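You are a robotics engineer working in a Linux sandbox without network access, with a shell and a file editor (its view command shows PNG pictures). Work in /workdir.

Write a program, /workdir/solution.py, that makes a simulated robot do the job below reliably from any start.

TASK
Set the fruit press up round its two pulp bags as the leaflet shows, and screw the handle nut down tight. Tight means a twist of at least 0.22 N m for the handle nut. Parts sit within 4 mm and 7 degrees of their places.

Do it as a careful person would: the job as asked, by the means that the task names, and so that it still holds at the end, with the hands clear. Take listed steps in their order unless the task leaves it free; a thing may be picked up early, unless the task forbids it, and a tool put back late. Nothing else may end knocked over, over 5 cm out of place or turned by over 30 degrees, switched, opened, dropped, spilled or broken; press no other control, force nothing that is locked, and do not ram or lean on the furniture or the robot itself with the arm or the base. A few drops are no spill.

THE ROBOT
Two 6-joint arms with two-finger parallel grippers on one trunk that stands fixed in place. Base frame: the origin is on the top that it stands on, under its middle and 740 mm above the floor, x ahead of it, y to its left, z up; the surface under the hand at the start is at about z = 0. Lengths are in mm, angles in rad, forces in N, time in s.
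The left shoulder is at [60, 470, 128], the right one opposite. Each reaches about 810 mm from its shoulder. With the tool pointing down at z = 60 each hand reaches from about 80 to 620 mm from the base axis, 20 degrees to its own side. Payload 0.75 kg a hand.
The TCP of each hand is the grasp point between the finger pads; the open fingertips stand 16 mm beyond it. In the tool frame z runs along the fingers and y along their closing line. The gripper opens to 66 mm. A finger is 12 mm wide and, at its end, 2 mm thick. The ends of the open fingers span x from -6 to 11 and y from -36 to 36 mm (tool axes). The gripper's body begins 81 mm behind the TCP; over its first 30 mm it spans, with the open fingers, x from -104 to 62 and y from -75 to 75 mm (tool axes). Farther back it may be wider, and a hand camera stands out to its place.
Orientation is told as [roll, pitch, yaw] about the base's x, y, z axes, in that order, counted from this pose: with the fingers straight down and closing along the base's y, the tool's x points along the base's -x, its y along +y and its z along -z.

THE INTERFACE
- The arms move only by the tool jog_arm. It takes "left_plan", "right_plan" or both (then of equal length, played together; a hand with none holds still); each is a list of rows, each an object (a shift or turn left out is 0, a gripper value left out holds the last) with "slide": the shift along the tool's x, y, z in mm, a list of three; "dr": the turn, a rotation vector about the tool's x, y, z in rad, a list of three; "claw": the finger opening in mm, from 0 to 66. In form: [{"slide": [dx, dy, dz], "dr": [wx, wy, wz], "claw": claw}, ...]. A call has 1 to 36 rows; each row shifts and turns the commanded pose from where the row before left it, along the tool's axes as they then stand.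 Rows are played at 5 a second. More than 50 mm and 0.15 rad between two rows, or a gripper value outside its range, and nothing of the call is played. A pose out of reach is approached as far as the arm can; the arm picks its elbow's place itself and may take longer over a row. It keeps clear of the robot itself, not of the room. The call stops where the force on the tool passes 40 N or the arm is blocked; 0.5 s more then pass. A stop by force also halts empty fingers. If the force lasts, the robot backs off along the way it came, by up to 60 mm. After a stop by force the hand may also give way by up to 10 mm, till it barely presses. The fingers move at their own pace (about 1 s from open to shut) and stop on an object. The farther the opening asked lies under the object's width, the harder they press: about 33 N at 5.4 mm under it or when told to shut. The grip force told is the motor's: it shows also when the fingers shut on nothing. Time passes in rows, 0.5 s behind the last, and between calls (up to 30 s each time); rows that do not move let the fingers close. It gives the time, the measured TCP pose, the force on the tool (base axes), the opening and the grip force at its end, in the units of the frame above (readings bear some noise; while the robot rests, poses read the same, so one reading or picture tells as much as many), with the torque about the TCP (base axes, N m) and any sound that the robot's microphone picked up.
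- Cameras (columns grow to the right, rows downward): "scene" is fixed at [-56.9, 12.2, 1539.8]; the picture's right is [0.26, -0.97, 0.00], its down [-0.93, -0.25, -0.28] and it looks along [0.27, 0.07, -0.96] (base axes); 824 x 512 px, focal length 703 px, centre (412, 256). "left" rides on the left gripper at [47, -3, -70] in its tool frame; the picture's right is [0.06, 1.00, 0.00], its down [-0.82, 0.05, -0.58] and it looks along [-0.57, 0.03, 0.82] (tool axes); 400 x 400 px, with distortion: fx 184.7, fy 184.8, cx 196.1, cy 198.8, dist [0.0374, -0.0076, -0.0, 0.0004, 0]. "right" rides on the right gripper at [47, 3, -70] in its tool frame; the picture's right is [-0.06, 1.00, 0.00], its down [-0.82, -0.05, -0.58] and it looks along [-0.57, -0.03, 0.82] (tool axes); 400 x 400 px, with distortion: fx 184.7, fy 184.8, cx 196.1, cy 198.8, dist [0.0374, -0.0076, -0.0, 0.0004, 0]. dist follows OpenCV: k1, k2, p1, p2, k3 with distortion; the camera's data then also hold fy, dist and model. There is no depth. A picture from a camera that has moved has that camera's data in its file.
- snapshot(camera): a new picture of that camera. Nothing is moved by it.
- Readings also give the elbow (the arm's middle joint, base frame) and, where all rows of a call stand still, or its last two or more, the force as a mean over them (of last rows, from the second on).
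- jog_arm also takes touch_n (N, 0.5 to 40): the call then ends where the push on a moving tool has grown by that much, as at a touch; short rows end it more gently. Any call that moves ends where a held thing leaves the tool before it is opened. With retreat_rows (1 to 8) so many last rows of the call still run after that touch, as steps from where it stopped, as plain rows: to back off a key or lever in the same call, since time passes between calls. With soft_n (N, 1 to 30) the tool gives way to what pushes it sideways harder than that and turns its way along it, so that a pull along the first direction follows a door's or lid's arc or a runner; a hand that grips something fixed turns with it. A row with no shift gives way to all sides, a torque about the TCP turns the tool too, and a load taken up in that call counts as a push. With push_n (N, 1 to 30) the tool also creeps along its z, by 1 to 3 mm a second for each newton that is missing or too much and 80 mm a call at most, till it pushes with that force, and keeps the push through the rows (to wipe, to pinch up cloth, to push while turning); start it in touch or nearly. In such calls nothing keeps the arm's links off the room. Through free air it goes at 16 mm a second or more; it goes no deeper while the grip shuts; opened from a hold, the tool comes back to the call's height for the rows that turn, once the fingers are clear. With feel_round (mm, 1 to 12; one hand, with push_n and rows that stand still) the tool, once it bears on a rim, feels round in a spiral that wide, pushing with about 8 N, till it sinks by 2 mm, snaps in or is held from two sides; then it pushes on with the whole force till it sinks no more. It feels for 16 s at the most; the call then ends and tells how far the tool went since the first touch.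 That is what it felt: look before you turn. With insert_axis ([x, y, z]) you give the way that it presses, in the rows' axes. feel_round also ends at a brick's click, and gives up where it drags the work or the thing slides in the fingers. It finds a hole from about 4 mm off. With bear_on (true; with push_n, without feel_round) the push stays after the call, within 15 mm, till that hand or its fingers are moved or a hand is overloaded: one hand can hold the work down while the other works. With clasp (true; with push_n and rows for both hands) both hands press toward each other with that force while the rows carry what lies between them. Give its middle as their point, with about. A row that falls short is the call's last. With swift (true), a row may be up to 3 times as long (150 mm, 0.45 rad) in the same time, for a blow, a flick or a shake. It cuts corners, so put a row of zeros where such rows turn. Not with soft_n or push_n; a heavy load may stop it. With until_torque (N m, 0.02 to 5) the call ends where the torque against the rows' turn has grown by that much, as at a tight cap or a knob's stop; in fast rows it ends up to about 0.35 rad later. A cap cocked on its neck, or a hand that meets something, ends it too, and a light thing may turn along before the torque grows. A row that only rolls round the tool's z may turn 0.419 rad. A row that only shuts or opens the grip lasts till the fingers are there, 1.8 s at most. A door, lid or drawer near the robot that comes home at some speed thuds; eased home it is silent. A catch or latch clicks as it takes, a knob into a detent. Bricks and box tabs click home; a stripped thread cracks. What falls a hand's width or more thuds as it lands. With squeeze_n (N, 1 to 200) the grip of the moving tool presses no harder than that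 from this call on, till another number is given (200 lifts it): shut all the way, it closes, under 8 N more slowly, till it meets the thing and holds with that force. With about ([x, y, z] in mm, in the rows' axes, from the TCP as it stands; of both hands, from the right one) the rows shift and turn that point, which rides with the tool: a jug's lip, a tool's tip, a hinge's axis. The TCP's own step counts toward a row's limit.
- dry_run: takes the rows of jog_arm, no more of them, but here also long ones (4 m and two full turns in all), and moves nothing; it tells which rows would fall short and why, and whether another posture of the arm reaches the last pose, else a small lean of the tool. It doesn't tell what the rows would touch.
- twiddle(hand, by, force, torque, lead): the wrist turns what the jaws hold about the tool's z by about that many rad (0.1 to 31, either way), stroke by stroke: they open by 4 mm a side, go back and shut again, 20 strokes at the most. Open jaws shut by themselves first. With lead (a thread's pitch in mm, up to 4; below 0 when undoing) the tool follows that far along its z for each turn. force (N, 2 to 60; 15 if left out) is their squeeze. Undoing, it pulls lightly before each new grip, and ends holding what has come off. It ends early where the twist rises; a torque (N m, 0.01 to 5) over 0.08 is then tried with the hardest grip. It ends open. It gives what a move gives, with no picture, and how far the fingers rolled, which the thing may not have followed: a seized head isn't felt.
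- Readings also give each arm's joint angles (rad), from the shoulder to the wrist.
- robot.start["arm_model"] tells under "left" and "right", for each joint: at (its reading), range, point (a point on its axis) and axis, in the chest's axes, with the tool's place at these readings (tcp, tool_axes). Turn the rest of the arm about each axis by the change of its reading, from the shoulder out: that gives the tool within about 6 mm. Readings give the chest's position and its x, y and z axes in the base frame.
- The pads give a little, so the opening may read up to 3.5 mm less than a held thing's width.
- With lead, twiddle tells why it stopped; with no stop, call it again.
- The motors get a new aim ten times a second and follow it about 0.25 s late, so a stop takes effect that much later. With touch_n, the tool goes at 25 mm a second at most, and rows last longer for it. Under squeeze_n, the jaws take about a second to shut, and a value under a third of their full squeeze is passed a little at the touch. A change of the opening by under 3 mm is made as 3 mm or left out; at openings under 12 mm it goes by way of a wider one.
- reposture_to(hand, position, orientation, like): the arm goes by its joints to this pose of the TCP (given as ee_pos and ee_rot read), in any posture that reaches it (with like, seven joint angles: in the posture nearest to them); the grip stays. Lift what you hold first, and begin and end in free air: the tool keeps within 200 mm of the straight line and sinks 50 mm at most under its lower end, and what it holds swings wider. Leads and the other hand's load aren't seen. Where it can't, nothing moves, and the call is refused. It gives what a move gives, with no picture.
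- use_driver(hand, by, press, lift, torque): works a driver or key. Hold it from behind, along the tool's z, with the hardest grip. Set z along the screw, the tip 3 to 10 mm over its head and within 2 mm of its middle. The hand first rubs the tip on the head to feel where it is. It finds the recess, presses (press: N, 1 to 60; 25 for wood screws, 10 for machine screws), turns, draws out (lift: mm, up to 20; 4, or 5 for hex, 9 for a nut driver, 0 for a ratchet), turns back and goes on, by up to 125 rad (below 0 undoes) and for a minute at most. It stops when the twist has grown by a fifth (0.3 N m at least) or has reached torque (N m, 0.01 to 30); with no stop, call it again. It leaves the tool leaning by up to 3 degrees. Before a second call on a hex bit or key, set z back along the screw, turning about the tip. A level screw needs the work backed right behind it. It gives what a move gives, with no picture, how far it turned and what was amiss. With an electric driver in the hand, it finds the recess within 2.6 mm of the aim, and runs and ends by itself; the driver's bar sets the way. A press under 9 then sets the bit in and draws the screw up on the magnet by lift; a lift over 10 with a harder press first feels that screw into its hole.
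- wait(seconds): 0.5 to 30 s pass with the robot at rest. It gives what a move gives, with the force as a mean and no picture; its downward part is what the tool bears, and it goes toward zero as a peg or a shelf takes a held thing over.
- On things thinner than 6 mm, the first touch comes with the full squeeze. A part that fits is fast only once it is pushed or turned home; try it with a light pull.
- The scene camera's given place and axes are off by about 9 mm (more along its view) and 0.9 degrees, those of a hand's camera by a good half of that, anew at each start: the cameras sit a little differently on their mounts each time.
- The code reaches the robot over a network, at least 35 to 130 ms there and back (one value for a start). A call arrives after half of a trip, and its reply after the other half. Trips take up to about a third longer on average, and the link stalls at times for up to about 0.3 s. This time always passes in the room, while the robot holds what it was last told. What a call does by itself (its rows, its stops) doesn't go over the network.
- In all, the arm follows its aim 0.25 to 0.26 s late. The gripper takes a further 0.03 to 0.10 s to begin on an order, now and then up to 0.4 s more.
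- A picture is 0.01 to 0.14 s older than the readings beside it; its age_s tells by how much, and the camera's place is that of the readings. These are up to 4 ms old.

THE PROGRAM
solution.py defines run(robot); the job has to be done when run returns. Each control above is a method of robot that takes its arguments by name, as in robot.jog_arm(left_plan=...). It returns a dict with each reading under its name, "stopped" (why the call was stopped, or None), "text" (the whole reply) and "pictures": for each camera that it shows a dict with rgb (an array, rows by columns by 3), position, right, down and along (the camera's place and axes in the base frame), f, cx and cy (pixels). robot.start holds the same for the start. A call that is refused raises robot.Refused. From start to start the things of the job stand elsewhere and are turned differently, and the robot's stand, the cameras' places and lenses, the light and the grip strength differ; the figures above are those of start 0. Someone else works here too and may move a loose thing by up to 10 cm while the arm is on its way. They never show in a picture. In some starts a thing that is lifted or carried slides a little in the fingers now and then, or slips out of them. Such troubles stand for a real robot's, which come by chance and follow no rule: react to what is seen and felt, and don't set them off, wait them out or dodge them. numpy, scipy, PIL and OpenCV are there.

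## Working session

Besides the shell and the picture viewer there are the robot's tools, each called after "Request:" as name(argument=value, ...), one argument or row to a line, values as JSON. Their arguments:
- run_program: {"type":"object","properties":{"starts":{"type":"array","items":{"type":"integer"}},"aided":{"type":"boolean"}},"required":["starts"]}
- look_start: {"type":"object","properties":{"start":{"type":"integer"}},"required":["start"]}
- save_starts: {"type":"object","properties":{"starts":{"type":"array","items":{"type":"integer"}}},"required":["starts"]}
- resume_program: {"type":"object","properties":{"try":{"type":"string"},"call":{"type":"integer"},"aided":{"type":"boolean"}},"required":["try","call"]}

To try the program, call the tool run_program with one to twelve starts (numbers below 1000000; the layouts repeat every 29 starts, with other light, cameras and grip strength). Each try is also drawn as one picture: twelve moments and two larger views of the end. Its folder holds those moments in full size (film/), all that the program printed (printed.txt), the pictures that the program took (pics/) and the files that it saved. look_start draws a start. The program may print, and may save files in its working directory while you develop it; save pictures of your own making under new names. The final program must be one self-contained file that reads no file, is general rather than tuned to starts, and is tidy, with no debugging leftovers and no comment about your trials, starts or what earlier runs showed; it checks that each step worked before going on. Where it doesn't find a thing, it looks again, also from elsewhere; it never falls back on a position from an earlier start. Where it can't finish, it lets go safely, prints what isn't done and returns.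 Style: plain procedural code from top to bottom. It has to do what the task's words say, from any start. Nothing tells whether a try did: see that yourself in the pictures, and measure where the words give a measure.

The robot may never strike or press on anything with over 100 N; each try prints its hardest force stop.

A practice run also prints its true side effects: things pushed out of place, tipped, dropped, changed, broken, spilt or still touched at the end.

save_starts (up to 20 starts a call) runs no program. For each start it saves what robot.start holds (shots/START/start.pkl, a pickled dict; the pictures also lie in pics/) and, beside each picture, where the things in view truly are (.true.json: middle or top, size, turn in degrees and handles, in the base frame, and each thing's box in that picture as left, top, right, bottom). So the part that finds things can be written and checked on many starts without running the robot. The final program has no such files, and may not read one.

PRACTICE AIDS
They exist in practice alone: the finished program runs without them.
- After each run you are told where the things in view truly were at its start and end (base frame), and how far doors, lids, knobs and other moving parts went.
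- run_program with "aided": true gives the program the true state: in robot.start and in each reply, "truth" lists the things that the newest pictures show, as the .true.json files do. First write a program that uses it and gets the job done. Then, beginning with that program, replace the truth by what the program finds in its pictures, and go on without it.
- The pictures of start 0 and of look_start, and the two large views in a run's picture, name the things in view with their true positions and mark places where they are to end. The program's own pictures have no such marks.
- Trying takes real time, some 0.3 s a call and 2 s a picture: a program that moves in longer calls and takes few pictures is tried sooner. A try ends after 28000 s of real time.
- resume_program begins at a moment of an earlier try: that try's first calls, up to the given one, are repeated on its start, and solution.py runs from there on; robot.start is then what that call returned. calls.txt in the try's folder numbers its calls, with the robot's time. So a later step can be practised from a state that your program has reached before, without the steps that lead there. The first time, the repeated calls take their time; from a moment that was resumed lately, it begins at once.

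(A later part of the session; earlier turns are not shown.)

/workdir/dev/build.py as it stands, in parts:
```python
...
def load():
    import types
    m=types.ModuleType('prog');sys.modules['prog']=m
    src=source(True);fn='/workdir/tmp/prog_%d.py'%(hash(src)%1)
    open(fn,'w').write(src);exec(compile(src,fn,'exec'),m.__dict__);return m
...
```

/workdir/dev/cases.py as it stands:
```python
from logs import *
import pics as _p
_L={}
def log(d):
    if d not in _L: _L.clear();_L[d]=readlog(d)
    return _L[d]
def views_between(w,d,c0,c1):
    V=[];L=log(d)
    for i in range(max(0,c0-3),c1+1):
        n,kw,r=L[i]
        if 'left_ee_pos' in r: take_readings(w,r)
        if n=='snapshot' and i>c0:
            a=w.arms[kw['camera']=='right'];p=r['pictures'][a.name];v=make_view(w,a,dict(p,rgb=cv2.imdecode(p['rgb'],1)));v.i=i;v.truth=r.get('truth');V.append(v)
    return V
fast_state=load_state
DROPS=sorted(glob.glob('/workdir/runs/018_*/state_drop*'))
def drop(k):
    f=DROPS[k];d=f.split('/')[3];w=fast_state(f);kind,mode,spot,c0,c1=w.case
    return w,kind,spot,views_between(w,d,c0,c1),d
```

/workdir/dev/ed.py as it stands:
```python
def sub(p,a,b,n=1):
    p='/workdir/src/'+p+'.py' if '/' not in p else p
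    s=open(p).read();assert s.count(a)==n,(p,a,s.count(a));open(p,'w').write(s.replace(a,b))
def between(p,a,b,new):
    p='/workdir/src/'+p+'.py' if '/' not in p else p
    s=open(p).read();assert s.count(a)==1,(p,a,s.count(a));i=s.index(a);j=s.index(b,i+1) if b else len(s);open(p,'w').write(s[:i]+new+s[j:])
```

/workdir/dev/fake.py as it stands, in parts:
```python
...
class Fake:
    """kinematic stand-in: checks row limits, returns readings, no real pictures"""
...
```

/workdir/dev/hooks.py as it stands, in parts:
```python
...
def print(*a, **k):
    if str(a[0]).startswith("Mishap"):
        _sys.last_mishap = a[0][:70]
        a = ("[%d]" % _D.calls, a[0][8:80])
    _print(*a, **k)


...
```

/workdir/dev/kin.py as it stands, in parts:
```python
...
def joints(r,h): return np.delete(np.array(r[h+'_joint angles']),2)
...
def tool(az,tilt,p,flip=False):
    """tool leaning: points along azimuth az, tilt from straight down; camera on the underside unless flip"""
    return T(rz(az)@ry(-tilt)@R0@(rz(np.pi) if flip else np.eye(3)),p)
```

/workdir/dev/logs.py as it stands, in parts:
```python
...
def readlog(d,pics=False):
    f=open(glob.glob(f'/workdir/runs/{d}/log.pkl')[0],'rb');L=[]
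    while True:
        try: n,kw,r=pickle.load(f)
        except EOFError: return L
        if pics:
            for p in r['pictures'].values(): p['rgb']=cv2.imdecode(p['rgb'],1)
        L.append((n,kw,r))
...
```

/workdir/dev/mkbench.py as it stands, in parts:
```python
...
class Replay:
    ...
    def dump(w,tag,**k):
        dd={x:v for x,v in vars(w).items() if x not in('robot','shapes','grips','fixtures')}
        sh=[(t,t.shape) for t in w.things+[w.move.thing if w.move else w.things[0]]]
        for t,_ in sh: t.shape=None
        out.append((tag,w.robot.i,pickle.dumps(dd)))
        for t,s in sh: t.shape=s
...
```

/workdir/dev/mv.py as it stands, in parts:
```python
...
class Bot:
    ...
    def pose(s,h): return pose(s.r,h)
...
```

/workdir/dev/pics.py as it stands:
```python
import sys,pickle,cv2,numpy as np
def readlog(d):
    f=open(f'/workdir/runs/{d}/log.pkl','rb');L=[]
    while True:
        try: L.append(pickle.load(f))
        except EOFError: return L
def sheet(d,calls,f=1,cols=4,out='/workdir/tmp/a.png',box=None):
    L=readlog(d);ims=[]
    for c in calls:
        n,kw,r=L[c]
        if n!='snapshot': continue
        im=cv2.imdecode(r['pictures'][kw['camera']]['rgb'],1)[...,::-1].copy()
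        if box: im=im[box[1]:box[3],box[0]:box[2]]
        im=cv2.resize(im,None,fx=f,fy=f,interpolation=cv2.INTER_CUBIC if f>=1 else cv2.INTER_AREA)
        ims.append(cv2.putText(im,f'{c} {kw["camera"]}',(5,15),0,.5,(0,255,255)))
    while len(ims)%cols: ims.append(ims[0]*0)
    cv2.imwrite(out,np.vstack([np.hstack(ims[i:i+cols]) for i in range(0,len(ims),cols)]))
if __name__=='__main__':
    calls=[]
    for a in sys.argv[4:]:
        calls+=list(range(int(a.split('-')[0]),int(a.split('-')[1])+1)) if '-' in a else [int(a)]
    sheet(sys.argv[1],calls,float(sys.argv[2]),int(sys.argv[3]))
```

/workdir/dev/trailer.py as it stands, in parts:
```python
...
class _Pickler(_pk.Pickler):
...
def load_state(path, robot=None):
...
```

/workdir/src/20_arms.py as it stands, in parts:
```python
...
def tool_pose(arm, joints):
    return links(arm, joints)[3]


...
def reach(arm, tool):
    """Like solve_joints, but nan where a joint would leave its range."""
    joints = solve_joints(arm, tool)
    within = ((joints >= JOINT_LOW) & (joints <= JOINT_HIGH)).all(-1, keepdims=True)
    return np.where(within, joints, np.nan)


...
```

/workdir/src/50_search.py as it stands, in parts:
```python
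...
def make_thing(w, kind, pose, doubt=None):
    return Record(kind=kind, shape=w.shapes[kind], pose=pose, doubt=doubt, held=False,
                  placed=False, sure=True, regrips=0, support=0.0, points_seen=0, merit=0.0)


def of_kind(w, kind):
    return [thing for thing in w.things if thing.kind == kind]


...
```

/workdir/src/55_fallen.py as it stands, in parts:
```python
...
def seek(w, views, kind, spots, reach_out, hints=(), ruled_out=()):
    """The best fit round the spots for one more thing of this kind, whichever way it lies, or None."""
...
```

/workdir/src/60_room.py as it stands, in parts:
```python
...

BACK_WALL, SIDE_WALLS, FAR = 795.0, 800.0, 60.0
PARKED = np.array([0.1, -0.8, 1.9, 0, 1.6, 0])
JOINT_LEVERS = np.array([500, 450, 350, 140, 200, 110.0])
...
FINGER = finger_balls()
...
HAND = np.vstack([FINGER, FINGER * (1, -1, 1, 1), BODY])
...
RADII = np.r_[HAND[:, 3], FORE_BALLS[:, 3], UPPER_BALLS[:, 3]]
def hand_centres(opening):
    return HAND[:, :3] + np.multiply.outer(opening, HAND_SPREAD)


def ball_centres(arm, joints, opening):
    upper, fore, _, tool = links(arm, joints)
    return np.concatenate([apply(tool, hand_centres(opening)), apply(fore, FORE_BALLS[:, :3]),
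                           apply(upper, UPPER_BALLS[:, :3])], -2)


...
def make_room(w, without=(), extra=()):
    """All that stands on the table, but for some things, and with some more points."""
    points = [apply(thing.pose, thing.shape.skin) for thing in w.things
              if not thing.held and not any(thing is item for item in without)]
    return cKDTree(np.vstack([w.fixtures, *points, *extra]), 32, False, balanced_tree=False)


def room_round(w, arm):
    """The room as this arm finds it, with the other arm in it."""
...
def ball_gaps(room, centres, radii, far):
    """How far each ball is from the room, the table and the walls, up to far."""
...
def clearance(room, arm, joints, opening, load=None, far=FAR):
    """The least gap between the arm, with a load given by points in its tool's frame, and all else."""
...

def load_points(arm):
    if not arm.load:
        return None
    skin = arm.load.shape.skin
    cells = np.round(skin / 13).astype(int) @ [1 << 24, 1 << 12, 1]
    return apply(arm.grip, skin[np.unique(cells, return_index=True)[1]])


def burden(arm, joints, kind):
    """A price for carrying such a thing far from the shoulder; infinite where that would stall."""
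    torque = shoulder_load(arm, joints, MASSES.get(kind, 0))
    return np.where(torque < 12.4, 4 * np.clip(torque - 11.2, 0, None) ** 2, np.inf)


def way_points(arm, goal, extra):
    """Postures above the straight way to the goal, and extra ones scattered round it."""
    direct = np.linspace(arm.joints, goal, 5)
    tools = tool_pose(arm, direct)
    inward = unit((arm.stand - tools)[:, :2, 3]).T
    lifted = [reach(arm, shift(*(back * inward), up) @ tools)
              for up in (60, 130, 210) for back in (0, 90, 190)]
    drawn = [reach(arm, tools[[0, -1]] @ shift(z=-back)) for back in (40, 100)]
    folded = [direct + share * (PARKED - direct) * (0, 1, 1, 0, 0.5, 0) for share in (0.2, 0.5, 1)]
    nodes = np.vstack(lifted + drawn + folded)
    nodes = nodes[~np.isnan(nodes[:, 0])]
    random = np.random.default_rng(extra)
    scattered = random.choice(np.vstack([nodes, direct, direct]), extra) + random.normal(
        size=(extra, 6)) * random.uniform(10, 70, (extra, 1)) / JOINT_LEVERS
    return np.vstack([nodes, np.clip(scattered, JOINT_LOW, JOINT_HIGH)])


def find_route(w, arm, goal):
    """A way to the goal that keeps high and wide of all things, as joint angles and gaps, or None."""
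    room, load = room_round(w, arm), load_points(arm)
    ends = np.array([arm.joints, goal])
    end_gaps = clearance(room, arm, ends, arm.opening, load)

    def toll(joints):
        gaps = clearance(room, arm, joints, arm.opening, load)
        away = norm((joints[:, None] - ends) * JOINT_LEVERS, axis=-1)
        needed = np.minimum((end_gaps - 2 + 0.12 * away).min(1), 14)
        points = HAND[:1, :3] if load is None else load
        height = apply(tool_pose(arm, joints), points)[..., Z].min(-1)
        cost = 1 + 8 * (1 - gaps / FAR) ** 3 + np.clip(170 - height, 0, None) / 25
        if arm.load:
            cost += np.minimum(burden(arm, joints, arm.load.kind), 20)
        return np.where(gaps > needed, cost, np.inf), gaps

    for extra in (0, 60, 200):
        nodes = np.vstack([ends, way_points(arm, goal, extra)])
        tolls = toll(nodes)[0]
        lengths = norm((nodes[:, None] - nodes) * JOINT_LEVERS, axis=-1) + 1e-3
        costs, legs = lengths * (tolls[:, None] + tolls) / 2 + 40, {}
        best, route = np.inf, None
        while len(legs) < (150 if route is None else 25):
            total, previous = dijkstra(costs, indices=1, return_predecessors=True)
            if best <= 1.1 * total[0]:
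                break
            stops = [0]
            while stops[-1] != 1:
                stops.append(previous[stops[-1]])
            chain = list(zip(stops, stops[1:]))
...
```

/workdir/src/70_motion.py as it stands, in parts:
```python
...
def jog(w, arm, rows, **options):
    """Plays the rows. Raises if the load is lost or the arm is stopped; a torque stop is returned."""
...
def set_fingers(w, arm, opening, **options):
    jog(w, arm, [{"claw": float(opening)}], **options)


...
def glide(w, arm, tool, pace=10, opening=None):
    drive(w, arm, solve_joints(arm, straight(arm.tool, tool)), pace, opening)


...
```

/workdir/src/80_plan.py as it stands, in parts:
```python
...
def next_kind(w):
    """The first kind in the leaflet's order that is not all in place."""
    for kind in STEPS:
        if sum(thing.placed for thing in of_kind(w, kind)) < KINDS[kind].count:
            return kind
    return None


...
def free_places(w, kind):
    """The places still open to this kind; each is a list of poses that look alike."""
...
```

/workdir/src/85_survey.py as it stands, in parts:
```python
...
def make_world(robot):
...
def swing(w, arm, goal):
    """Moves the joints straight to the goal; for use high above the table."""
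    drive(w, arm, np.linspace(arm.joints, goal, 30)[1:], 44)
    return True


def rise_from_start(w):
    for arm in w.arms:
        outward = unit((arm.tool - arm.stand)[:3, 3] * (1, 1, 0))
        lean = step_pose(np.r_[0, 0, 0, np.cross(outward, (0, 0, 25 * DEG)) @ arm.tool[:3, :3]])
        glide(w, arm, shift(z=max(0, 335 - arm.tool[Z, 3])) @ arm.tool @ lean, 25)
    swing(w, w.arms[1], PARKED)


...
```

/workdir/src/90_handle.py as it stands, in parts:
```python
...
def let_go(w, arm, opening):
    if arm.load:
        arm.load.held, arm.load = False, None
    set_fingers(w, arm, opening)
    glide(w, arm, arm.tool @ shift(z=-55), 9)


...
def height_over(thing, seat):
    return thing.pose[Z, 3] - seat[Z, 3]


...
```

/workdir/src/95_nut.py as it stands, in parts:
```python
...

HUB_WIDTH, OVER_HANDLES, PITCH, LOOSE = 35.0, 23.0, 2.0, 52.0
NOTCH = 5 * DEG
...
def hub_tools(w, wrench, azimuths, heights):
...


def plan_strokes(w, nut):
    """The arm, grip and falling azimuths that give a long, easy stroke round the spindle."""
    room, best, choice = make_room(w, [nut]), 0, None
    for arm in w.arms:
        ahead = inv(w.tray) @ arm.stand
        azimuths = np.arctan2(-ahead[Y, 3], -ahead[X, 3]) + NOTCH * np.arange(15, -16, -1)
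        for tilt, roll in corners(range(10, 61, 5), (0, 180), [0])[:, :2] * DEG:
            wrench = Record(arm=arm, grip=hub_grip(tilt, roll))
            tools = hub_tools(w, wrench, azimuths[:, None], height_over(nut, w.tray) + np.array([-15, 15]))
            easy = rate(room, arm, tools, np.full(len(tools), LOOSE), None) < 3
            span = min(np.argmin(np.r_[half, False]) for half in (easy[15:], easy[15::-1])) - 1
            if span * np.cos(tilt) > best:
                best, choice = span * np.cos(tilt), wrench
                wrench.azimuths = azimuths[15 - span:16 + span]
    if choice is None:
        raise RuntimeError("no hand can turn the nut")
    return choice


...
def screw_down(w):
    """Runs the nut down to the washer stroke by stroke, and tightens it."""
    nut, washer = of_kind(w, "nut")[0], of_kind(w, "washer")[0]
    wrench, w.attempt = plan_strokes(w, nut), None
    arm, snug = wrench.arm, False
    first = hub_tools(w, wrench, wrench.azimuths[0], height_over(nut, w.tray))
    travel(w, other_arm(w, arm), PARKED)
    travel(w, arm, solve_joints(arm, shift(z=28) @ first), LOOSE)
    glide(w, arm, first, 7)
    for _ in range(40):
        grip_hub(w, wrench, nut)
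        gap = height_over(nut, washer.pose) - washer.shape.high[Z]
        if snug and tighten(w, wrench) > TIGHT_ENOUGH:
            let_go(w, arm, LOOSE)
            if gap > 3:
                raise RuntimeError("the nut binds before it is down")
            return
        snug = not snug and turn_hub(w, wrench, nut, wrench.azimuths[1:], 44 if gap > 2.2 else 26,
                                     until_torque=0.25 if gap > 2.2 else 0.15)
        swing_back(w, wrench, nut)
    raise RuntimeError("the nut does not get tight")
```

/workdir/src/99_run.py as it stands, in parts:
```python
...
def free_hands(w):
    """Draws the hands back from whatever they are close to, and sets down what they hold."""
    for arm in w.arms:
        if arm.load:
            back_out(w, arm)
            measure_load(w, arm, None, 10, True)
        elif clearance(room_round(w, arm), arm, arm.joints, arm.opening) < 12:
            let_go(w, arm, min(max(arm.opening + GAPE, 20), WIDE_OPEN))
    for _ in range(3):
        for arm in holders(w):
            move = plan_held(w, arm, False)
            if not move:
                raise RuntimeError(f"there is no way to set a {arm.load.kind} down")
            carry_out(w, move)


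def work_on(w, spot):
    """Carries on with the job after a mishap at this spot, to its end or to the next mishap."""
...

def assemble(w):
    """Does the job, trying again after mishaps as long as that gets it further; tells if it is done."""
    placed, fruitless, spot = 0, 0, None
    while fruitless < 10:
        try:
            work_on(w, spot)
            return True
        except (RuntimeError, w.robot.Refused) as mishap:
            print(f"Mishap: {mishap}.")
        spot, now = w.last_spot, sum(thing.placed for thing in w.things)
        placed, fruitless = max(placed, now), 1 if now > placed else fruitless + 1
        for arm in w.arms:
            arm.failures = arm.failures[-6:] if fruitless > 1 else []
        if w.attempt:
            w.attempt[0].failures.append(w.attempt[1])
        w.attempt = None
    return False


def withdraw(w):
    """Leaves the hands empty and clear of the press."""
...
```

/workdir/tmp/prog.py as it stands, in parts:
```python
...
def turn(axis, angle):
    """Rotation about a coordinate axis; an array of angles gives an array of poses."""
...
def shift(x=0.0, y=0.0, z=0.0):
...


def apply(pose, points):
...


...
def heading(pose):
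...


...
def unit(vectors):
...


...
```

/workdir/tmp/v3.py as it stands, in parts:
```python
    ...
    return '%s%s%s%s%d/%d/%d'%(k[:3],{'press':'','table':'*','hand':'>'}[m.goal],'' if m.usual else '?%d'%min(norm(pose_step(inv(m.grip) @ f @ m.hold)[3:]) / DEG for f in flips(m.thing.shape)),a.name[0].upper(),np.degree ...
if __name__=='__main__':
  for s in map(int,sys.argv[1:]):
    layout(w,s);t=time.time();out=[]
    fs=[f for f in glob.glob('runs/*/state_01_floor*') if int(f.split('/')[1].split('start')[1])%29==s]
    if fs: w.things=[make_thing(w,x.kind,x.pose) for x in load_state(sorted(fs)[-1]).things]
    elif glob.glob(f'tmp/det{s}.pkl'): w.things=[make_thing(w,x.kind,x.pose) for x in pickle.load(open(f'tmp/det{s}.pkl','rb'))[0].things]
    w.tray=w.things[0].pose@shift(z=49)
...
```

```bash
cd /workdir && cat > tmp/v8.py <<'E'
import sys;sys.path.insert(0,'dev')
from fake import *
import io
prog.locate=lambda w,a,t:None
prog.fit_to_press=lambda w,v,t,*a:setattr(t,'support',1-0.001*(t.kind=='nut' and t.pose[2,3]<236))
prog.seek_load=lambda *a:None
prog.filling=lambda *a:(1,1)
prog.aims_for=lambda a,j:tool_pose(a.told,j);prog.tr=lambda *a:out.append(' '.join(map(str,a)))
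tk=prog.take_readings
def take(w,r):
    tk(w,r)
    for n in of_kind(w,'nut'):
        if n.placed and height_over(n,w.tray)<183:
            for a in w.arms:a.torque=np.array([0,0,.5])
prog.take_readings=take
def sf(w,arm,o,**k):
    m=w.move
    jog(w,arm,[{'claw':o or (35 if not next_kind(w) else (m if m.arm is arm else m.onward).width)}])
prog.set_fingers=sf
out=[]
def start(s):
    f=Fake(s);w=make_world(f);rise_from_start(w);swing(w,w.arms[0],PARKED)
    return f,w
def report(s,ok,t,f):
    g=[int(o.split()[-1]) for o in out if 'mingap' in o]
    print(s,ok,'cpu',round(time.time()-t),'sim',round(f.t),'calls',f.n,'pics',f.pics,'noroute',sum('route None' in o for o in out),'travels',len(g),sorted(g)[:10],'strokes',sum('stroke' in o for o in out),flush=True)
if __name__=='__main__':
  for s in map(int,sys.argv[1:]):
    out.clear();f,w=start(s)
    fs=[x for x in glob.glob('runs/*/state_01_floor*') if int(x.split('/')[1].split('start')[1])%29==s]
    w.things=[make_thing(w,x.kind,x.pose) for x in (load_state(sorted(fs)[-1]).things if fs else pickle.load(open(f'tmp/det{s}.pkl','rb'))[0].things)]
    w.tray=w.things[0].pose@shift(z=49);t=time.time()
    ok=assemble(w);withdraw(w)
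    report(s,ok,t,f)
    open(f'tmp/o{s}.txt','w').write('\n'.join(out))
E
(timeout 560 python tmp/v8.py 1 6 9 > tmp/o_a.txt 2>&1 & timeout 560 python tmp/v8.py 21 26 23 > tmp/o_b.txt 2>&1; wait; tail -30 tmp/o_a.txt tmp/o_b.txt)
```

```text
tail: option used in invalid context -- 3
```

```bash
cd /workdir && cat tmp/o_a.txt tmp/o_b.txt | cut -c1-200 | tail -n 40; cat tmp/w7.py
```

```text
[0 0s] tighten 0.50
1 True cpu 26 sim 1033 calls 423 pics 155 noroute 0 travels 81 [4, 9, 10, 12, 12, 14, 14, 15, 15, 15] strokes 19
[0 0s] tighten 0.50
6 True cpu 23 sim 915 calls 373 pics 143 noroute 0 travels 73 [10, 10, 12, 12, 13, 14, 14, 15, 15, 15] strokes 15
[0 0s] tighten 0.50
9 True cpu 23 sim 885 calls 363 pics 139 noroute 0 travels 71 [10, 12, 12, 12, 13, 14, 14, 14, 15, 15] strokes 15
[0 0s] tighten 0.50
21 True cpu 25 sim 937 calls 390 pics 148 noroute 0 travels 75 [-13, -2, 6, 10, 10, 12, 14, 14, 15, 15] strokes 15
[0 0s] tighten 0.50
26 True cpu 27 sim 975 calls 393 pics 149 noroute 0 travels 79 [10, 12, 12, 13, 13, 14, 15, 15, 15, 15] strokes 16
[0 0s] tighten 0.50
23 True cpu 24 sim 953 calls 392 pics 146 noroute 0 travels 78 [-9, 2, 10, 11, 12, 12, 13, 13, 14, 15] strokes 15
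import sys;sys.path.insert(0,'dev')
from logs import *
prog.say=lambda *a:None
for d in sys.argv[1:]:
    s=int(d.split('start')[1]);t=time.time()
    if d<'010': L=pickle.load(open(f'runs/{d}/log.pkl','rb'));w=world(L);V=views(w,L)
    else: L=readlog(d,True);w=world_from(L);V=views_from(w,L,range(54))
    map_table(w,V);print(d,round(time.time()-t),compare(w,s%29)[0],flush=True)
```

```bash
cd /workdir && grep -B9 -A3 "mingap -" tmp/o21.txt tmp/o23.txt | cut -c1-170; ls runs | grep 011; (python tmp/w7.py 011_start8 011_start10 011_start11 > tmp/o_a.txt 2>&1 & python tmp/w7.py 011_start12 011_start13 > tmp/o_b.txt 2>&1; wait; cat tmp/o_a.txt tmp/o_b.txt | cut -c1-260)
```

```text
tmp/o21.txt-settle 0 calls 0.0
tmp/o21.txt-   glide 9 err [ 0. -0.  0.] F [-0.1 -0.6  0.8] Tz 0.01
tmp/o21.txt-   glide 6 err [ 0. -0. -0.] F [-0.1 -0.6  0.8] Tz 0.01
tmp/o21.txt-lower True (0.0 -0.0 -1.2 | -0.0 0.0 -0.0)
tmp/o21.txt-   glide 55 err [ 0.  0. -0.] F [-0.1 -0.6  0.8] Tz 0.01
tmp/o21.txt-seated (-0.0 -0.0 0.0 | 0.0 -0.0 0.0)
tmp/o21.txt-==== SCREW
tmp/o21.txt-   route 39 pts mingap 40
tmp/o21.txt-travel True left err 0.0
tmp/o21.txt:   route 15 pts mingap -2
tmp/o21.txt-travel True right err 0.0
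tmp/o21.txt-   glide 28 err [ 0. -0.  0.] F [-0.1 -0.6  0.8] Tz 0.01
tmp/o21.txt-settle 0 calls 0.0
--
tmp/o21.txt-settle 0 calls 0.0
tmp/o21.txt-hub h 182.9 sup 1.00
tmp/o21.txt-stroke True az -150 T [0.  0.  0.5] F [-0.1 -0.6  0.8]
tmp/o21.txt-settle 0 calls 0.0
tmp/o21.txt-hub h 182.1 sup 1.00
tmp/o21.txt-   glide 0 err [ 0. -0.  0.] F [-0.1 -0.6  0.8] Tz 0.50
tmp/o21.txt-   glide 55 err [-1.  -0.8 -1.1] F [-0.1 -0.6  0.8] Tz 0.50
tmp/o21.txt-   glide 55 err [-19.3 -14.7 -23.2] F [-0.1 -0.6  0.8] Tz 0.50
tmp/o21.txt-travel True left err 0.0
tmp/o21.txt:   route 57 pts mingap -13
tmp/o21.txt-travel True right err 0.0
--
tmp/o23.txt-stroke False az -150 T [-0.01 -0.02  0.03] F [0.2 0.9 0.4]
tmp/o23.txt-settle 0 calls 0.0
tmp/o23.txt-hub h 182.9 sup 1.00
tmp/o23.txt-stroke True az -150 T [0.  0.  0.5] F [0.2 0.9 0.4]
tmp/o23.txt-settle 0 calls 0.0
tmp/o23.txt-hub h 182.1 sup 1.00
tmp/o23.txt-   glide 0 err [ 0. -0.  0.] F [0.2 0.9 0.4] Tz 0.50
tmp/o23.txt-   glide 55 err [-0.  0. -0.] F [0.2 0.9 0.4] Tz 0.50
tmp/o23.txt-   glide 55 err [-11.4  20.1 -21.6] F [0.2 0.9 0.4] Tz 0.50
tmp/o23.txt:   route 62 pts mingap -9
tmp/o23.txt-travel True left err 0.0
tmp/o23.txt-travel True right err 0.0
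011_start0
011_start1
011_start10
011_start11
011_start12
011_start13
011_start3
011_start4
011_start6
011_start8
Traceback (most recent call last):
  File "/workdir/tmp/w7.py", line 8, in <module>
    map_table(w,V);print(d,round(time.time()-t),compare(w,s%29)[0],flush=True)
    ~~~~~~~~~^^^^^
  File "/workdir/tmp/prog_0.py", line 2619, in g
    r = f(*a, **k)
  File "/workdir/tmp/prog_0.py", line 917, in map_table
    balance_white(w, views)
    ~~~~~~~~~~~~~^^^^^^^^^^
  File "/workdir/tmp/prog_0.py", line 491, in balance_white
    arm.white = np.median(np.vstack([view.table for view in views if view.arm is arm]), 0)
                          ~~~~~~~~~^^^^^^^^^^^^^^^^^^^^^^^^^^^^^^^^^^^^^^^^^^^^^^^^^^^
ValueError: need at least one array to concatenate
Traceback (most recent call last):
  File "/workdir/tmp/w7.py", line 8, in <module>
    map_table(w,V);print(d,round(time.time()-t),compare(w,s%29)[0],flush=True)
    ~~~~~~~~~^^^^^
  File "/workdir/tmp/prog_0.py", line 2619, in g
    r = f(*a, **k)
  File "/workdir/tmp/prog_0.py", line 917, in map_table
    balance_white(w, views)
    ~~~~~~~~~~~~~^^^^^^^^^^
  File "/workdir/tmp/prog_0.py", line 491, in balance_white
    arm.white = np.median(np.vstack([view.table for view in views if view.arm is arm]), 0)
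                          ~~~~~~~~~^^^^^^^^^^^^^^^^^^^^^^^^^^^^^^^^^^^^^^^^^^^^^^^^^^^
ValueError: need at least one array to concatenate
```

```bash
cd /workdir && cat > tmp/a1.py <<'E'
import sys;sys.path.insert(0,'tmp')
from v8 import *
s=int(sys.argv[1]);f,w=start(s)
fs=[x for x in glob.glob('runs/*/state_01_floor*') if int(x.split('/')[1].split('start')[1])%29==s]
w.things=[make_thing(w,x.kind,x.pose) for x in load_state(sorted(fs)[-1]).things]
w.tray=w.things[0].pose@shift(z=49)
while next_kind(w):
    k=next_kind(w);x=[x for x in of_kind(w,k) if not x.placed][0];x.pose=free_places(w,k)[0][0];x.placed=True
lg=prog.let_go
def let(w,a,o):
    lg(w,a,o);room=room_round(w,a);g=ball_gaps(room,ball_centres(a,a.joints,a.opening),RADII,60)
    print(a.name,a.joints,a.tool[:3,3],a.tool[:3,2],'gap',g.min(),g.argmin(),len(HAND),clearance(room,a,a.joints,a.opening))
prog.let_go=let
print(w.tray[:3,3]);screw_down(w);withdraw(w)
E
python tmp/a1.py 21; python tmp/a1.py 23; python - <<'E'
import sys;sys.path.insert(0,'/workdir/dev')
from logs import *
L=readlog('011_start8');print([ (i,kw['camera']) for i,(n,kw,r) in enumerate(L[:120]) if n=='snapshot'])
E
```

```text
[386.61 106.96  49.01]
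[0 0s] tighten 0.50
left [ 1.02  0.64  0.29 -0.41  2.12  1.2 ] [369.05  99.33 323.91] [ 0.31  0.14 -0.94] gap 44.391954547672 2 100 -0.7434526301126709
left [ 1.06  0.62  0.2  -0.45  2.23  1.17] [340.43 111.94 354.01] [ 0.31  0.14 -0.94] gap 57.406285840880756 112 100 -12.42234397628311
[]Traceback (most recent call last):
  File "/workdir/tmp/a1.py", line 5, in <module>
    w.things=[make_thing(w,x.kind,x.pose) for x in load_state(sorted(fs)[-1]).things]
                                                              ~~~~~~~~~~^^^^
IndexError: list index out of range
```

```bash
cd /workdir && cat dev/ed.py && cp -r src tmp/src_bak5 && python - <<'E'
import sys;sys.path.insert(0,'dev')
from ed import *
sub('95_nut','''HUB_WIDTH, OVER_HANDLES, PITCH, LOOSE = 35.0, 23.0, 2.0, 52.0''','''HUB_WIDTH, OVER_HANDLES, OVER_HUB, PITCH, LOOSE = 35.0, 23.0, 24.0, 2.0, 52.0''')
sub('95_nut','''            tools = hub_tools(w, wrench, azimuths[:, None], height_over(nut, w.tray) + np.array([-15, 15]))
''','''            tools = hub_tools(w, wrench, azimuths[:, None], heights)
''')
sub('95_nut','''    room, best, choice = make_room(w, [nut]), 0, None
''','''    room, best, choice = make_room(w, [nut]), 0, None
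    heights = height_over(nut, w.tray) + np.array([-14, OVER_HUB - 5])
''')
sub('95_nut','shift(z=28) @ first','shift(z=OVER_HUB) @ first')
sub('95_nut','''            let_go(w, arm, LOOSE)
''','''            set_fingers(w, arm, LOOSE)
            glide(w, arm, shift(z=OVER_HUB + 6) @ arm.tool, 7)
''')
sub('99_run','''        elif clearance(room_round(w, arm), arm, arm.joints, arm.opening) < 12:
''','''        elif finger_gap(w, arm) < 12:
''')
sub('60_room','''def load_points(arm):''','''def finger_gap(w, arm):
    count = 2 * len(FINGER)
    centres = apply(arm.tool, hand_centres(arm.opening)[:count])
    return ball_gaps(room_round(w, arm), centres, RADII[:count], FAR).min()


def load_points(arm):''')
between('60_room','def way_points(arm, goal, extra):','    random = np.random.default_rng(extra)','''def low_postures(arm, goal):
    """Postures that hold the load upright and low, on the way to the goal and to either side of it."""
    loads = tool_pose(arm, np.linspace(arm.joints, goal, 8)) @ arm.grip
    places = np.linspace(loads[0, :2, 3], loads[-1, :2, 3], len(loads))
    aside = unit(places[-1] - places[0])[::-1] * (-1, 1)
    turns = turn(Z, np.array([heading(load) for load in loads])) @ inv(arm.grip)
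    return [reach(arm, shift(*(places + off * aside).T, height) @ turns)
            for off in (0, -70, 70, -150, 150) for height in (CARRY, 100, 160, loads[-1, Z, 3])]


def way_points(arm, goal, extra):
    """Postures round the straight way to the goal; extra ones are scattered at random."""
    direct = np.linspace(arm.joints, goal, 5)
    tools = tool_pose(arm, direct)
    inward = unit((arm.stand - tools)[:, :2, 3]).T
    lifted = [reach(arm, shift(*(back * inward), up) @ tools)
              for up in (60, 130, 210) for back in (0, 90, 190)]
    drawn = [reach(arm, tools[[0, -1]] @ shift(z=-back)) for back in (40, 100)]
    folded = [direct + share * (PARKED - direct) * (0, 1, 1, 0, 0.5, 0) for share in (0.2, 0.5, 1)]
    nodes = np.vstack(lifted + drawn + folded + (low_postures(arm, goal) if arm.load and not extra else []))
    nodes = nodes[~np.isnan(nodes[:, 0])]
''')
sub('60_room','BACK_WALL, SIDE_WALLS, FAR = 795.0, 800.0, 60.0','BACK_WALL, SIDE_WALLS, FAR, CARRY = 795.0, 800.0, 60.0, 42.0')
between('60_room','def find_route(w, arm, goal):','    for extra in (0, 60, 200):','''def find_route(w, arm, goal):
    """A way to the goal, as joint angles and gaps, or None.

    It keeps wide of all things; an empty hand goes high, a load low and upright in case it falls.
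    """
    room, load = room_round(w, arm), load_points(arm)
    ends = np.array([arm.joints, goal])
    end_gaps = clearance(room, arm, ends, arm.opening, load)

    def toll(joints):
        gaps, tools = clearance(room, arm, joints, arm.opening, load), tool_pose(arm, joints)
        away = norm((joints[:, None] - ends) * JOINT_LEVERS, axis=-1)
        needed = np.minimum((end_gaps - 2 + 0.12 * away).min(1), 14)
        cost = 1 + 8 * (1 - gaps / FAR) ** 3
        if arm.load:
            height, upright = apply(tools, load)[..., Z].min(-1), (tools @ arm.grip)[:, Z, Z]
            cost += (np.clip(height - CARRY, 0, None) / 40 + 5 * np.sqrt(np.clip(1 - upright, 0, 0.2))
                     + np.minimum(burden(arm, joints, arm.load.kind), 20))
        else:
            cost += np.clip(185 - tools[:, Z, 3], 0, None) / 25
        return np.where(gaps > needed, cost, np.inf), gaps

''')
E
sed -n '/^def way_points/,/^# -----/p' src/60_room.py | sed -n 10,22p
cat > tmp/a2.py <<'E'
import sys;sys.path.insert(0,'tmp')
from v8 import *
fr=prog.find_route;R=[]
def find(w,a,g):
    t=time.time();r=fr(w,a,g)
    if a.load and r is not None:
        T=tool_pose(a,r[0]);P=T@a.grip;h=apply(P,a.load.shape.skin[::9])[...,2].min(1)
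        R.append((a.load.kind,len(h),np.percentile(h,[25,50,75]).round(),round(np.degrees(np.arccos(P[:,2,2].min()))),round(r[1].min()),round(np.median(r[1])),round(time.time()-t,1)))
    return r
prog.find_route=find
for s in map(int,sys.argv[1:]):
    out.clear();R.clear();f,w=start(s)
    fs=[x for x in glob.glob('runs/*/state_01_floor*') if int(x.split('/')[1].split('start')[1])%29==s]
    w.things=[make_thing(w,x.kind,x.pose) for x in (load_state(sorted(fs)[-1]).things if fs else pickle.load(open(f'tmp/det{s}.pkl','rb'))[0].things)]
    w.tray=w.things[0].pose@shift(z=49);t=time.time()
    ok=assemble(w);withdraw(w);report(s,ok,t,f)
    for r in R: print('  ',*r)
E
(python tmp/a2.py 23 > tmp/o_a.txt 2>&1 & python tmp/a2.py 4 > tmp/o_b.txt 2>&1; wait; cat tmp/o_a.txt tmp/o_b.txt)
```

```text
def sub(p,a,b,n=1):
    p='/workdir/src/'+p+'.py' if '/' not in p else p
    s=open(p).read();assert s.count(a)==n,(p,a,s.count(a));open(p,'w').write(s.replace(a,b))
def between(p,a,b,new):
    p='/workdir/src/'+p+'.py' if '/' not in p else p
    s=open(p).read();assert s.count(a)==1,(p,a,s.count(a));i=s.index(a);j=s.index(b,i+1) if b else len(s);open(p,'w').write(s[:i]+new+s[j:])
    nodes = np.vstack(lifted + drawn + folded + (low_postures(arm, goal) if arm.load and not extra else []))
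    nodes = nodes[~np.isnan(nodes[:, 0])]
    random = np.random.default_rng(extra)
    scattered = random.choice(np.vstack([nodes, direct, direct]), extra) + random.normal(
        size=(extra, 6)) * random.uniform(10, 70, (extra, 1)) / JOINT_LEVERS
    return np.vstack([nodes, np.clip(scattered, JOINT_LOW, JOINT_HIGH)])


def find_route(w, arm, goal):
    """A way to the goal, as joint angles and gaps, or None.

    It keeps wide of all things; an empty hand goes high, a load low and upright in case it falls.
    """
Still running in the background as job /tmp/bash_jobs.1000/8024eff6192e (pid 7588).
```

```bash
cd /workdir; cat /tmp/bash_jobs.1000/8024eff6192e/rc 2>/dev/null; ps aux | grep -c "a2.py"; ps aux --sort=-%cpu | head -4 | cut -c1-160; tail -n 12 tmp/o_a.txt | cut -c1-200; tail -n 12 tmp/o_b.txt | cut -c1-200
```

```text
3
USER       PID %CPU %MEM    VSZ   RSS TTY      STAT START   TIME COMMAND
```

```bash
cd /workdir && kill -- -$(cat /tmp/bash_jobs.1000/8024eff6192e/pid); sed -i '1a import faulthandler;faulthandler.dump_traceback_later(100,exit=True)' tmp/a2.py && timeout 120 python tmp/a2.py 4 2>&1 | tail -n 30 | cut -c1-200
```

```text
Timeout (0:01:40)!
Thread 0x00007f8f416b3780 (most recent call first):
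  File "/workdir/tmp/prog_0.py", line 961 in evidence
  File "/workdir/tmp/prog_0.py", line 1075 in seek
  File "/workdir/tmp/prog_0.py", line 2642 in g
  File "/workdir/tmp/prog_0.py", line 2098 in search
  File "/workdir/tmp/prog_0.py", line 2128 in find_again
  File "/workdir/tmp/prog_0.py", line 2518 in work_on
  File "/workdir/tmp/prog_0.py", line 2642 in g
  File "/workdir/tmp/prog_0.py", line 2536 in assemble
  File "/workdir/tmp/a2.py", line 17 in <module>
```

```bash
cd /workdir && sed -i '2d' tmp/a2.py && python - <<'E'
s=open('/workdir/tmp/v8.py').read()
s=s.replace("out=[]\n","out=[]\ndef assemble(w):\n    prog.find_again=lambda *a:None\n    try: work_on(w,None);return True\n    except RuntimeError as e: print('MISHAP',e,*out[-8:],sep='\\n');return False\n")
open('/workdir/tmp/v8.py','w').write(s)
E
(timeout 200 python tmp/a2.py 23 > tmp/o_a.txt 2>&1 & timeout 200 python tmp/a2.py 4 > tmp/o_b.txt 2>&1; wait; cat tmp/o_a.txt tmp/o_b.txt | cut -c1-200)
```

```text
MISHAP
the left arm finds no clear way
   glide 38 err [-0. -0. -0.] F [0.2 0.9 0.4] Tz 0.03
settle 0 calls 0.0
   route None
travel False left err 406.6
   route 52 pts mingap 42
travel True right err 0.0
   route None
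travel False left err 406.6
23 False cpu 11 sim 206 calls 86 pics 33 noroute 2 travels 24 [10, 11, 14, 15, 16, 18, 18, 22, 25, 25] strokes 0
   floor 42 [150. 233. 272.] 3 10 33 1.0
   bag 26 [45. 47. 91.] 2 18 44 0.1
   bag 47 [46. 61. 78.] 2 16 40 0.6
   bag 33 [ 42.  63. 102.] 17 18 41 0.3
   stave 49 [49. 53. 80.] 0 14 29 0.1
   stave 36 [45. 72. 90.] 0 15 43 0.2
MISHAP
the right arm finds no clear way
   glide 38 err [-0.  0. -0.] F [1.  1.  0.8] Tz 0.01
settle 0 calls 0.0
   route None
travel False right err 321.0
   route 40 pts mingap 42
travel True left err 0.0
   route None
travel False right err 321.0
4 False cpu 16 sim 345 calls 143 pics 57 noroute 2 travels 36 [10, 14, 15, 15, 15, 15, 16, 18, 19, 25] strokes 0
   floor 57 [ 41.  69. 236.] 35 10 41 0.5
   bag 17 [ 68.  93. 111.] 0 16 32 0.1
   bag 37 [ 78. 116. 136.] 2 18 50 1.1
   stave 39 [ 44.  76. 102.] 2 15 36 0.1
   stave 39 [70. 85. 88.] 3 14 37 0.1
   stave 57 [41. 42. 87.] 1 15 37 0.2
   stave 43 [42. 54. 83.] 7 15 34 0.1
   stave 36 [ 86. 111. 130.] 17 15 41 0.8
   stave 47 [44. 47. 53.] 1 19 44 0.3
   stave 6 [39. 40. 42.] 1 33 36 0.0
```

```bash
cd /workdir && python - <<'E'
import sys;sys.path.insert(0,'dev')
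from ed import *
between('60_room','def low_postures(arm, goal):','    random = np.random.default_rng(extra)','''def low_postures(arm, goal):
    """Postures that hold the load upright and low, on the way to the goal and to either side of it."""
    loads = tool_pose(arm, np.linspace(arm.joints, goal, 8)) @ arm.grip
    places = np.linspace(loads[0, :2, 3], loads[-1, :2, 3], len(loads))
    aside = unit(places[-1] - places[0])[::-1] * (-1, 1)
    turns = turn(Z, np.array([heading(load) for load in loads])) @ inv(arm.grip)
    return [reach(arm, shift(*(places + off * aside).T, height) @ turns)
            for off in (0, -70, 70, -150, 150) for height in (CARRY, 100, 160, loads[-1, Z, 3])]


def way_points(arm, goal, low, extra):
    """Postures round the straight way to the goal; extra ones are scattered at random."""
    direct = np.linspace(arm.joints, goal, 5)
    tools = tool_pose(arm, direct)
    inward = unit((arm.stand - tools)[:, :2, 3]).T
    lifted = [reach(arm, shift(*(back * inward), up) @ tools)
              for up in (60, 130, 210) for back in (0, 90, 190)]
    drawn = [reach(arm, tools[[0, -1]] @ shift(z=-back)) for back in (40, 100)]
    folded = [direct + share * (PARKED - direct) * (0, 1, 1, 0, 0.5, 0) for share in (0.2, 0.5, 1)]
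    nodes = np.vstack(lifted + drawn + folded + (low_postures(arm, goal) if low else []))
    nodes = nodes[~np.isnan(nodes[:, 0])]
''')
between('60_room','def find_route(w, arm, goal):',None,'''def cheapest_route(nodes, toll, caution):
    """The cheapest way from the first node to the second, as joint angles and gaps, or None.

    Legs are examined only once they look best; caution makes long unexamined legs look worse.
    """
    tolls, lengths = toll(nodes)[0], norm((nodes[:, None] - nodes) * JOINT_LEVERS, axis=-1) + 1e-3
    costs = lengths * (tolls[:, None] + tolls) / 2 * (1 + caution * lengths) + 40
    best, route, legs = np.inf, None, {}
    while len(legs) < (150 if route is None else 30):
        total, previous = dijkstra(costs, indices=1, return_predecessors=True)
        if best <= 1.1 * total[0]:
            break
        stops = [0]
        while stops[-1] != 1:
            stops.append(previous[stops[-1]])
        chain = list(zip(stops, stops[1:]))
        for a, b in set(chain) - set(legs):
            joints = np.linspace(nodes[a], nodes[b], int(lengths[a, b] / 18) + 2)[1:]
            cost, gaps = toll(joints)
            legs[a, b] = np.c_[joints, gaps]
            costs[a, b] = costs[b, a] = lengths[a, b] * cost.mean() + 40
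        if sum(costs[leg] for leg in chain) < best:
            best, route = sum(costs[leg] for leg in chain), np.vstack([legs[leg] for leg in chain])
    return None if route is None else (route[:, :6], route[:, 6])


def find_route(w, arm, goal):
    """A way to the goal that keeps wide of all things, or None.

    An empty hand goes high. A load goes low and upright where it can, in case it falls.
    """
    room, load = room_round(w, arm), load_points(arm)
    ends = np.array([arm.joints, goal])
    end_gaps = clearance(room, arm, ends, arm.opening, load)

    def toll(joints):
        gaps, tools = clearance(room, arm, joints, arm.opening, load), tool_pose(arm, joints)
        away = norm((joints[:, None] - ends) * JOINT_LEVERS, axis=-1)
        needed = np.minimum((end_gaps - 2 + 0.12 * away).min(1), 14)
        height = apply(tools, HAND[:1, :3] if load is None else load)[..., Z].min(-1)
        cost = 1 + 8 * (1 - gaps / FAR) ** 3
        if low:
            cost += np.clip(height - CARRY, 0, None) / 40
        else:
            cost += np.clip(170 - height, 0, None) / 25
        if arm.load:
            cost += (5 * np.sqrt(np.clip(1 - (tools @ arm.grip)[:, Z, Z], 0, 0.2))
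                     + np.minimum(burden(arm, joints, arm.load.kind), 20))
        return np.where(gaps > needed, cost, np.inf), gaps

    for low, extra in [(True, 0)] * bool(arm.load) + [(False, 0), (False, 60), (False, 200)]:
        route = cheapest_route(np.vstack([ends, way_points(arm, goal, low, extra)]), toll, low / 500)
        if route:
            return route
    return None


''')
E
cat > tmp/summ.py <<'E'
E
(timeout 200 python tmp/a2.py 23 > tmp/o_a.txt 2>&1 & timeout 200 python tmp/a2.py 4 > tmp/o_b.txt 2>&1; wait; paste tmp/o_a.txt tmp/o_b.txt | cut -c1-260)
```

```text
[0 0s] tighten 0.50	[0 0s] tighten 0.50
23 True cpu 25 sim 956 calls 390 pics 146 noroute 0 travels 78 [6, 10, 11, 12, 12, 13, 13, 14, 14, 15] strokes 15	4 True cpu 22 sim 917 calls 382 pics 142 noroute 0 travels 70 [10, 12, 12, 14, 14, 15, 15, 15, 15, 15] strokes 19
   floor 46 [153. 176. 272.] 3 10 30 0.2	   floor 68 [ 42.  71. 179.] 31 10 39 0.1
   bag 27 [44. 47. 86.] 1 18 44 0.1	   bag 17 [ 67.  95. 100.] 0 14 23 0.1
   bag 49 [ 46.  61. 100.] 0 30 42 0.3	   bag 41 [ 49. 100. 142.] 4 18 42 0.7
   bag 37 [ 42.  53. 101.] 13 14 40 0.1	   stave 38 [43. 87. 92.] 0 15 35 0.0
   stave 41 [89. 90. 91.] 0 15 36 0.1	   stave 42 [73. 88. 89.] 2 15 36 0.1
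   stave 74 [43. 75. 91.] 0 15 37 0.4	   stave 59 [42. 45. 81.] 0 15 37 0.1
   stave 21 [37. 54. 85.] 3 15 31 0.0	   stave 44 [43. 63. 89.] 5 15 35 0.1
   stave 29 [ 54.  95. 111.] 16 15 36 0.2	   stave 37 [125. 174. 194.] 1 15 41 0.5
   stave 28 [62. 96. 99.] 2 15 28 0.1	   stave 52 [44. 45. 48.] 2 16 42 0.2
   stave 64 [42. 48. 82.] 0 15 41 0.1	   stave 32 [125. 174. 198.] 0 15 59 0.6
   stave 42 [45. 48. 50.] 2 19 39 0.1	   stave 25 [48. 83. 96.] 0 15 37 0.0
   stave 32 [49. 78. 88.] 1 15 41 0.1	   stave 59 [43. 46. 61.] 11 20 39 0.2
   stave 70 [43. 45. 46.] 2 17 40 0.1	   stave 33 [60. 90. 95.] 1 15 39 0.4
   stave 31 [120. 169. 197.] 0 15 52 0.6	   hoop 47 [ 41. 107. 246.] 17 15 38 0.2
   hoop 64 [ 42. 106. 265.] 5 18 41 0.2	   board 36 [ 98. 164. 203.] 5 15 32 0.2
   board 69 [196. 220. 279.] 35 15 42 2.1	   board 40 [ 42.  85. 163.] 1 15 40 0.1
   board 55 [ 42.  56. 186.] 4 15 31 0.2	   block 58 [ 43.  58. 119.] 3 15 39 0.1
   block 51 [ 42.  43. 170.] 1 15 28 0.1	   block 47 [166. 201. 264.] 68 15 60 1.6
   block 12 [43. 45. 45.] 0 20 45 0.0	   plate 49 [ 43.  80. 223.] 1 12 40 0.1
   block 38 [ 71. 154. 215.] 0 15 39 0.5	   washer 51 [ 50.  93. 183.] 0 12 39 0.1
   plate 31 [145. 241. 285.] 3 12 28 0.3	   nut 44 [ 41. 104. 207.] 2 14 44 0.1
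   washer 59 [ 43. 112. 226.] 3 12 38 0.1	
   nut 62 [ 42.  47. 218.] 8 14 41 0.1	
```

```bash
cd /workdir && cat tmp/y6.py | head -30; cat > tmp/a3.py <<'E'
import sys;sys.path.insert(0,'dev')
from cases import *
import os
prog.tr=lambda *a:None
for k in map(int,sys.argv[1:]):
    w,kind,spot,V,d=drop(k)
    t=seek(w,V,kind,[spot],220)
    if t and t.merit>.3:
        w.things.append(t);w.robot=None
        with open(f'bench/drop{k}.pkl','wb') as f:
            p=prog._Pickler(f);p.shapes=w.shapes;p.dump({a:v for a,v in vars(w).items() if a not in ("robot","shapes","grips","fixtures")})
    print(k,d,prog._p(t),flush=True)
E
(timeout 500 python tmp/a3.py $(seq 0 17) > tmp/o_a.txt 2>&1 & timeout 500 python tmp/a3.py $(seq 18 35) > tmp/o_b.txt 2>&1; wait; cat tmp/o_a.txt tmp/o_b.txt | cut -c1-160)
```

```text
import sys;sys.path.insert(0,'dev')
from cases import *
ims=[]
for k in ([int(a) for a in sys.argv[1:]] or range(len(DROPS))):
    w,kind,spot,V,d=drop(k)
    w.fixtures=fixtures()
    t=time.time()
    
    th=seek(w,V,kind,[spot],200)
    if th is None: print(k,kind,None);continue
    m=middle_of(th)
    print(k,kind,'merit %.2f sup %.2f n %d'%(th.merit,th.support,th.points_seen),m.round(),'up',th.pose[2,:3].round(2),'low %.1f'%apply(th.pose,th.shape.skin)[:,2].min(),'%.0fs'%(time.time()-t),flush=True)
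    for v in views_of(V,m[None],int(os.environ.get("N",2))):
        c=project(v.lens,apply(inv(v.pose),m))[0].clip(70,330).astype(int)
        im=v.rgb[...,::-1].copy();p=edge_points(v,th,w.things+[th])
        for u in project(v.lens,apply(inv(v.pose)@th.pose,p.points)): im[int(u[1]+.5),int(u[0]+.5)]=(255,255,0)
        ims.append(cv2.putText(im[c[1]-70:c[1]+70,c[0]-70:c[0]+70].copy(),f'{k} {kind} {th.merit:.2f}',(2,12),0,.4,(0,255,255)))
while len(ims)%12: ims.append(ims[0]*0)
cv2.imwrite('tmp/a.png',np.vstack([np.hstack(ims[i:i+12]) for i in range(0,len(ims),12)]))
0 018_start1 bag 0.75 at [ 402. -318.   21.] up [-0.99  0.1   0.01]
1 018_start1 nut 0.57 at [119.  32.  17.] up [-0.  0.  1.]
2 018_start1 bag 0.71 at [202. 224.  20.] up [-1.   0.1  0. ]
3 018_start1 plate 0.45 at [369. 104.  71.] up [-0.09  0.19  0.98]
4 018_start1 stave 0.67 at [390.  51.  77.] up [ 0.95 -0.12  0.3 ]
5 018_start1 board 0.72 at [589.  13.  24.] up [-0.05 -0.07  1.  ]
6 018_start12 bag 0.66 at [  90. -176.   21.] up [-0.99  0.1   0.02]
7 018_start12 stave 0.37 at [369.  62.  56.] up [-1.    0.04  0.01]
8 018_start12 nut 0.49 at [567. -90.  17.] up [-0. -0.  1.]
9 018_start20 plate 0.84 at [ 249. -266.   11.] up [0. 0. 1.]
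10 018_start20 stave 0.70 at [515.  49.  39.] up [-0.75  0.01 -0.66]
11 018_start20 floor 0.58 at [336. 239.  12.] up [-0.  0.  1.]
12 018_start20 board 0.77 at [ 39. 141.  20.] up [-0.  0.  1.]
13 018_start20 nut 0.57 at [343. -26.  66.] up [ 0.01 -0.01  1.  ]
14 018_start23 board 0.69 at [360. -71.  20.] up [-0.  0.  1.]
15 018_start23 nut 0.41 at [367.  47.  68.] up [0.13 0.04 0.99]
16 018_start23 block 0.73 at [ 149. -159.   12.] up [0.   1.   0.01]
17 018_start23 plate 0.70 at [  17. -219.   11.] up [0. 0. 1.]
18 018_start23 bag 0.78 at [ 347. -194.   21.] up [-0.99  0.1   0.02]
19 018_start23 None
20 018_start25 block 0.80 at [ 193. -288.   17.] up [-0.  0.  1.]
21 018_start25 hoop 0.52 at [226. 123.  27.] up [-0.17  0.19  0.97]
22 018_start25 nut 0.51 at [356.   5.  68.] up [0.15 0.99 0.02]
23 018_start25 bag 0.82 at [ 319. -236.   46.] up [0. 0. 1.]
24 018_start27 stave 0.72 at [219.  -7.   7.] up [ 1.   -0.01 -0.01]
25 018_start27 washer 0.54 at [341. -41.   5.] up [-0.  0.  1.]
26 018_start27 hoop 0.40 at [496.  22.  59.] up [-0.37  0.31  0.87]
27 018_start27 bag 0.80 at [ 57. 122.  21.] up [-0.99 -0.13  0.  ]
28 018_start28 washer 0.66 at [ 215. -252.    5.] up [-0. -0.  1.]
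29 018_start28 board 0.68 at [ 411. -299.   20.] up [-0.  0.  1.]
30 018_start28 nut 0.64 at [260. -25.  18.] up [-0.15  0.99 -0.02]
31 018_start28 bag 0.61 at [ 457. -222.   21.] up [-0.97 -0.23  0.  ]
32 018_start9 board 0.74 at [ 564. -414.   20.] up [0. 0. 1.]
33 018_start9 block 0.81 at [116.  77.  12.] up [-0.   -1.    0.01]
34 018_start9 bag 0.75 at [326. -48.  70.] up [0.48 0.18 0.86]
35 018_start9 floor 0.58 at [283. 270.  12.] up [0. 0. 1.]
```

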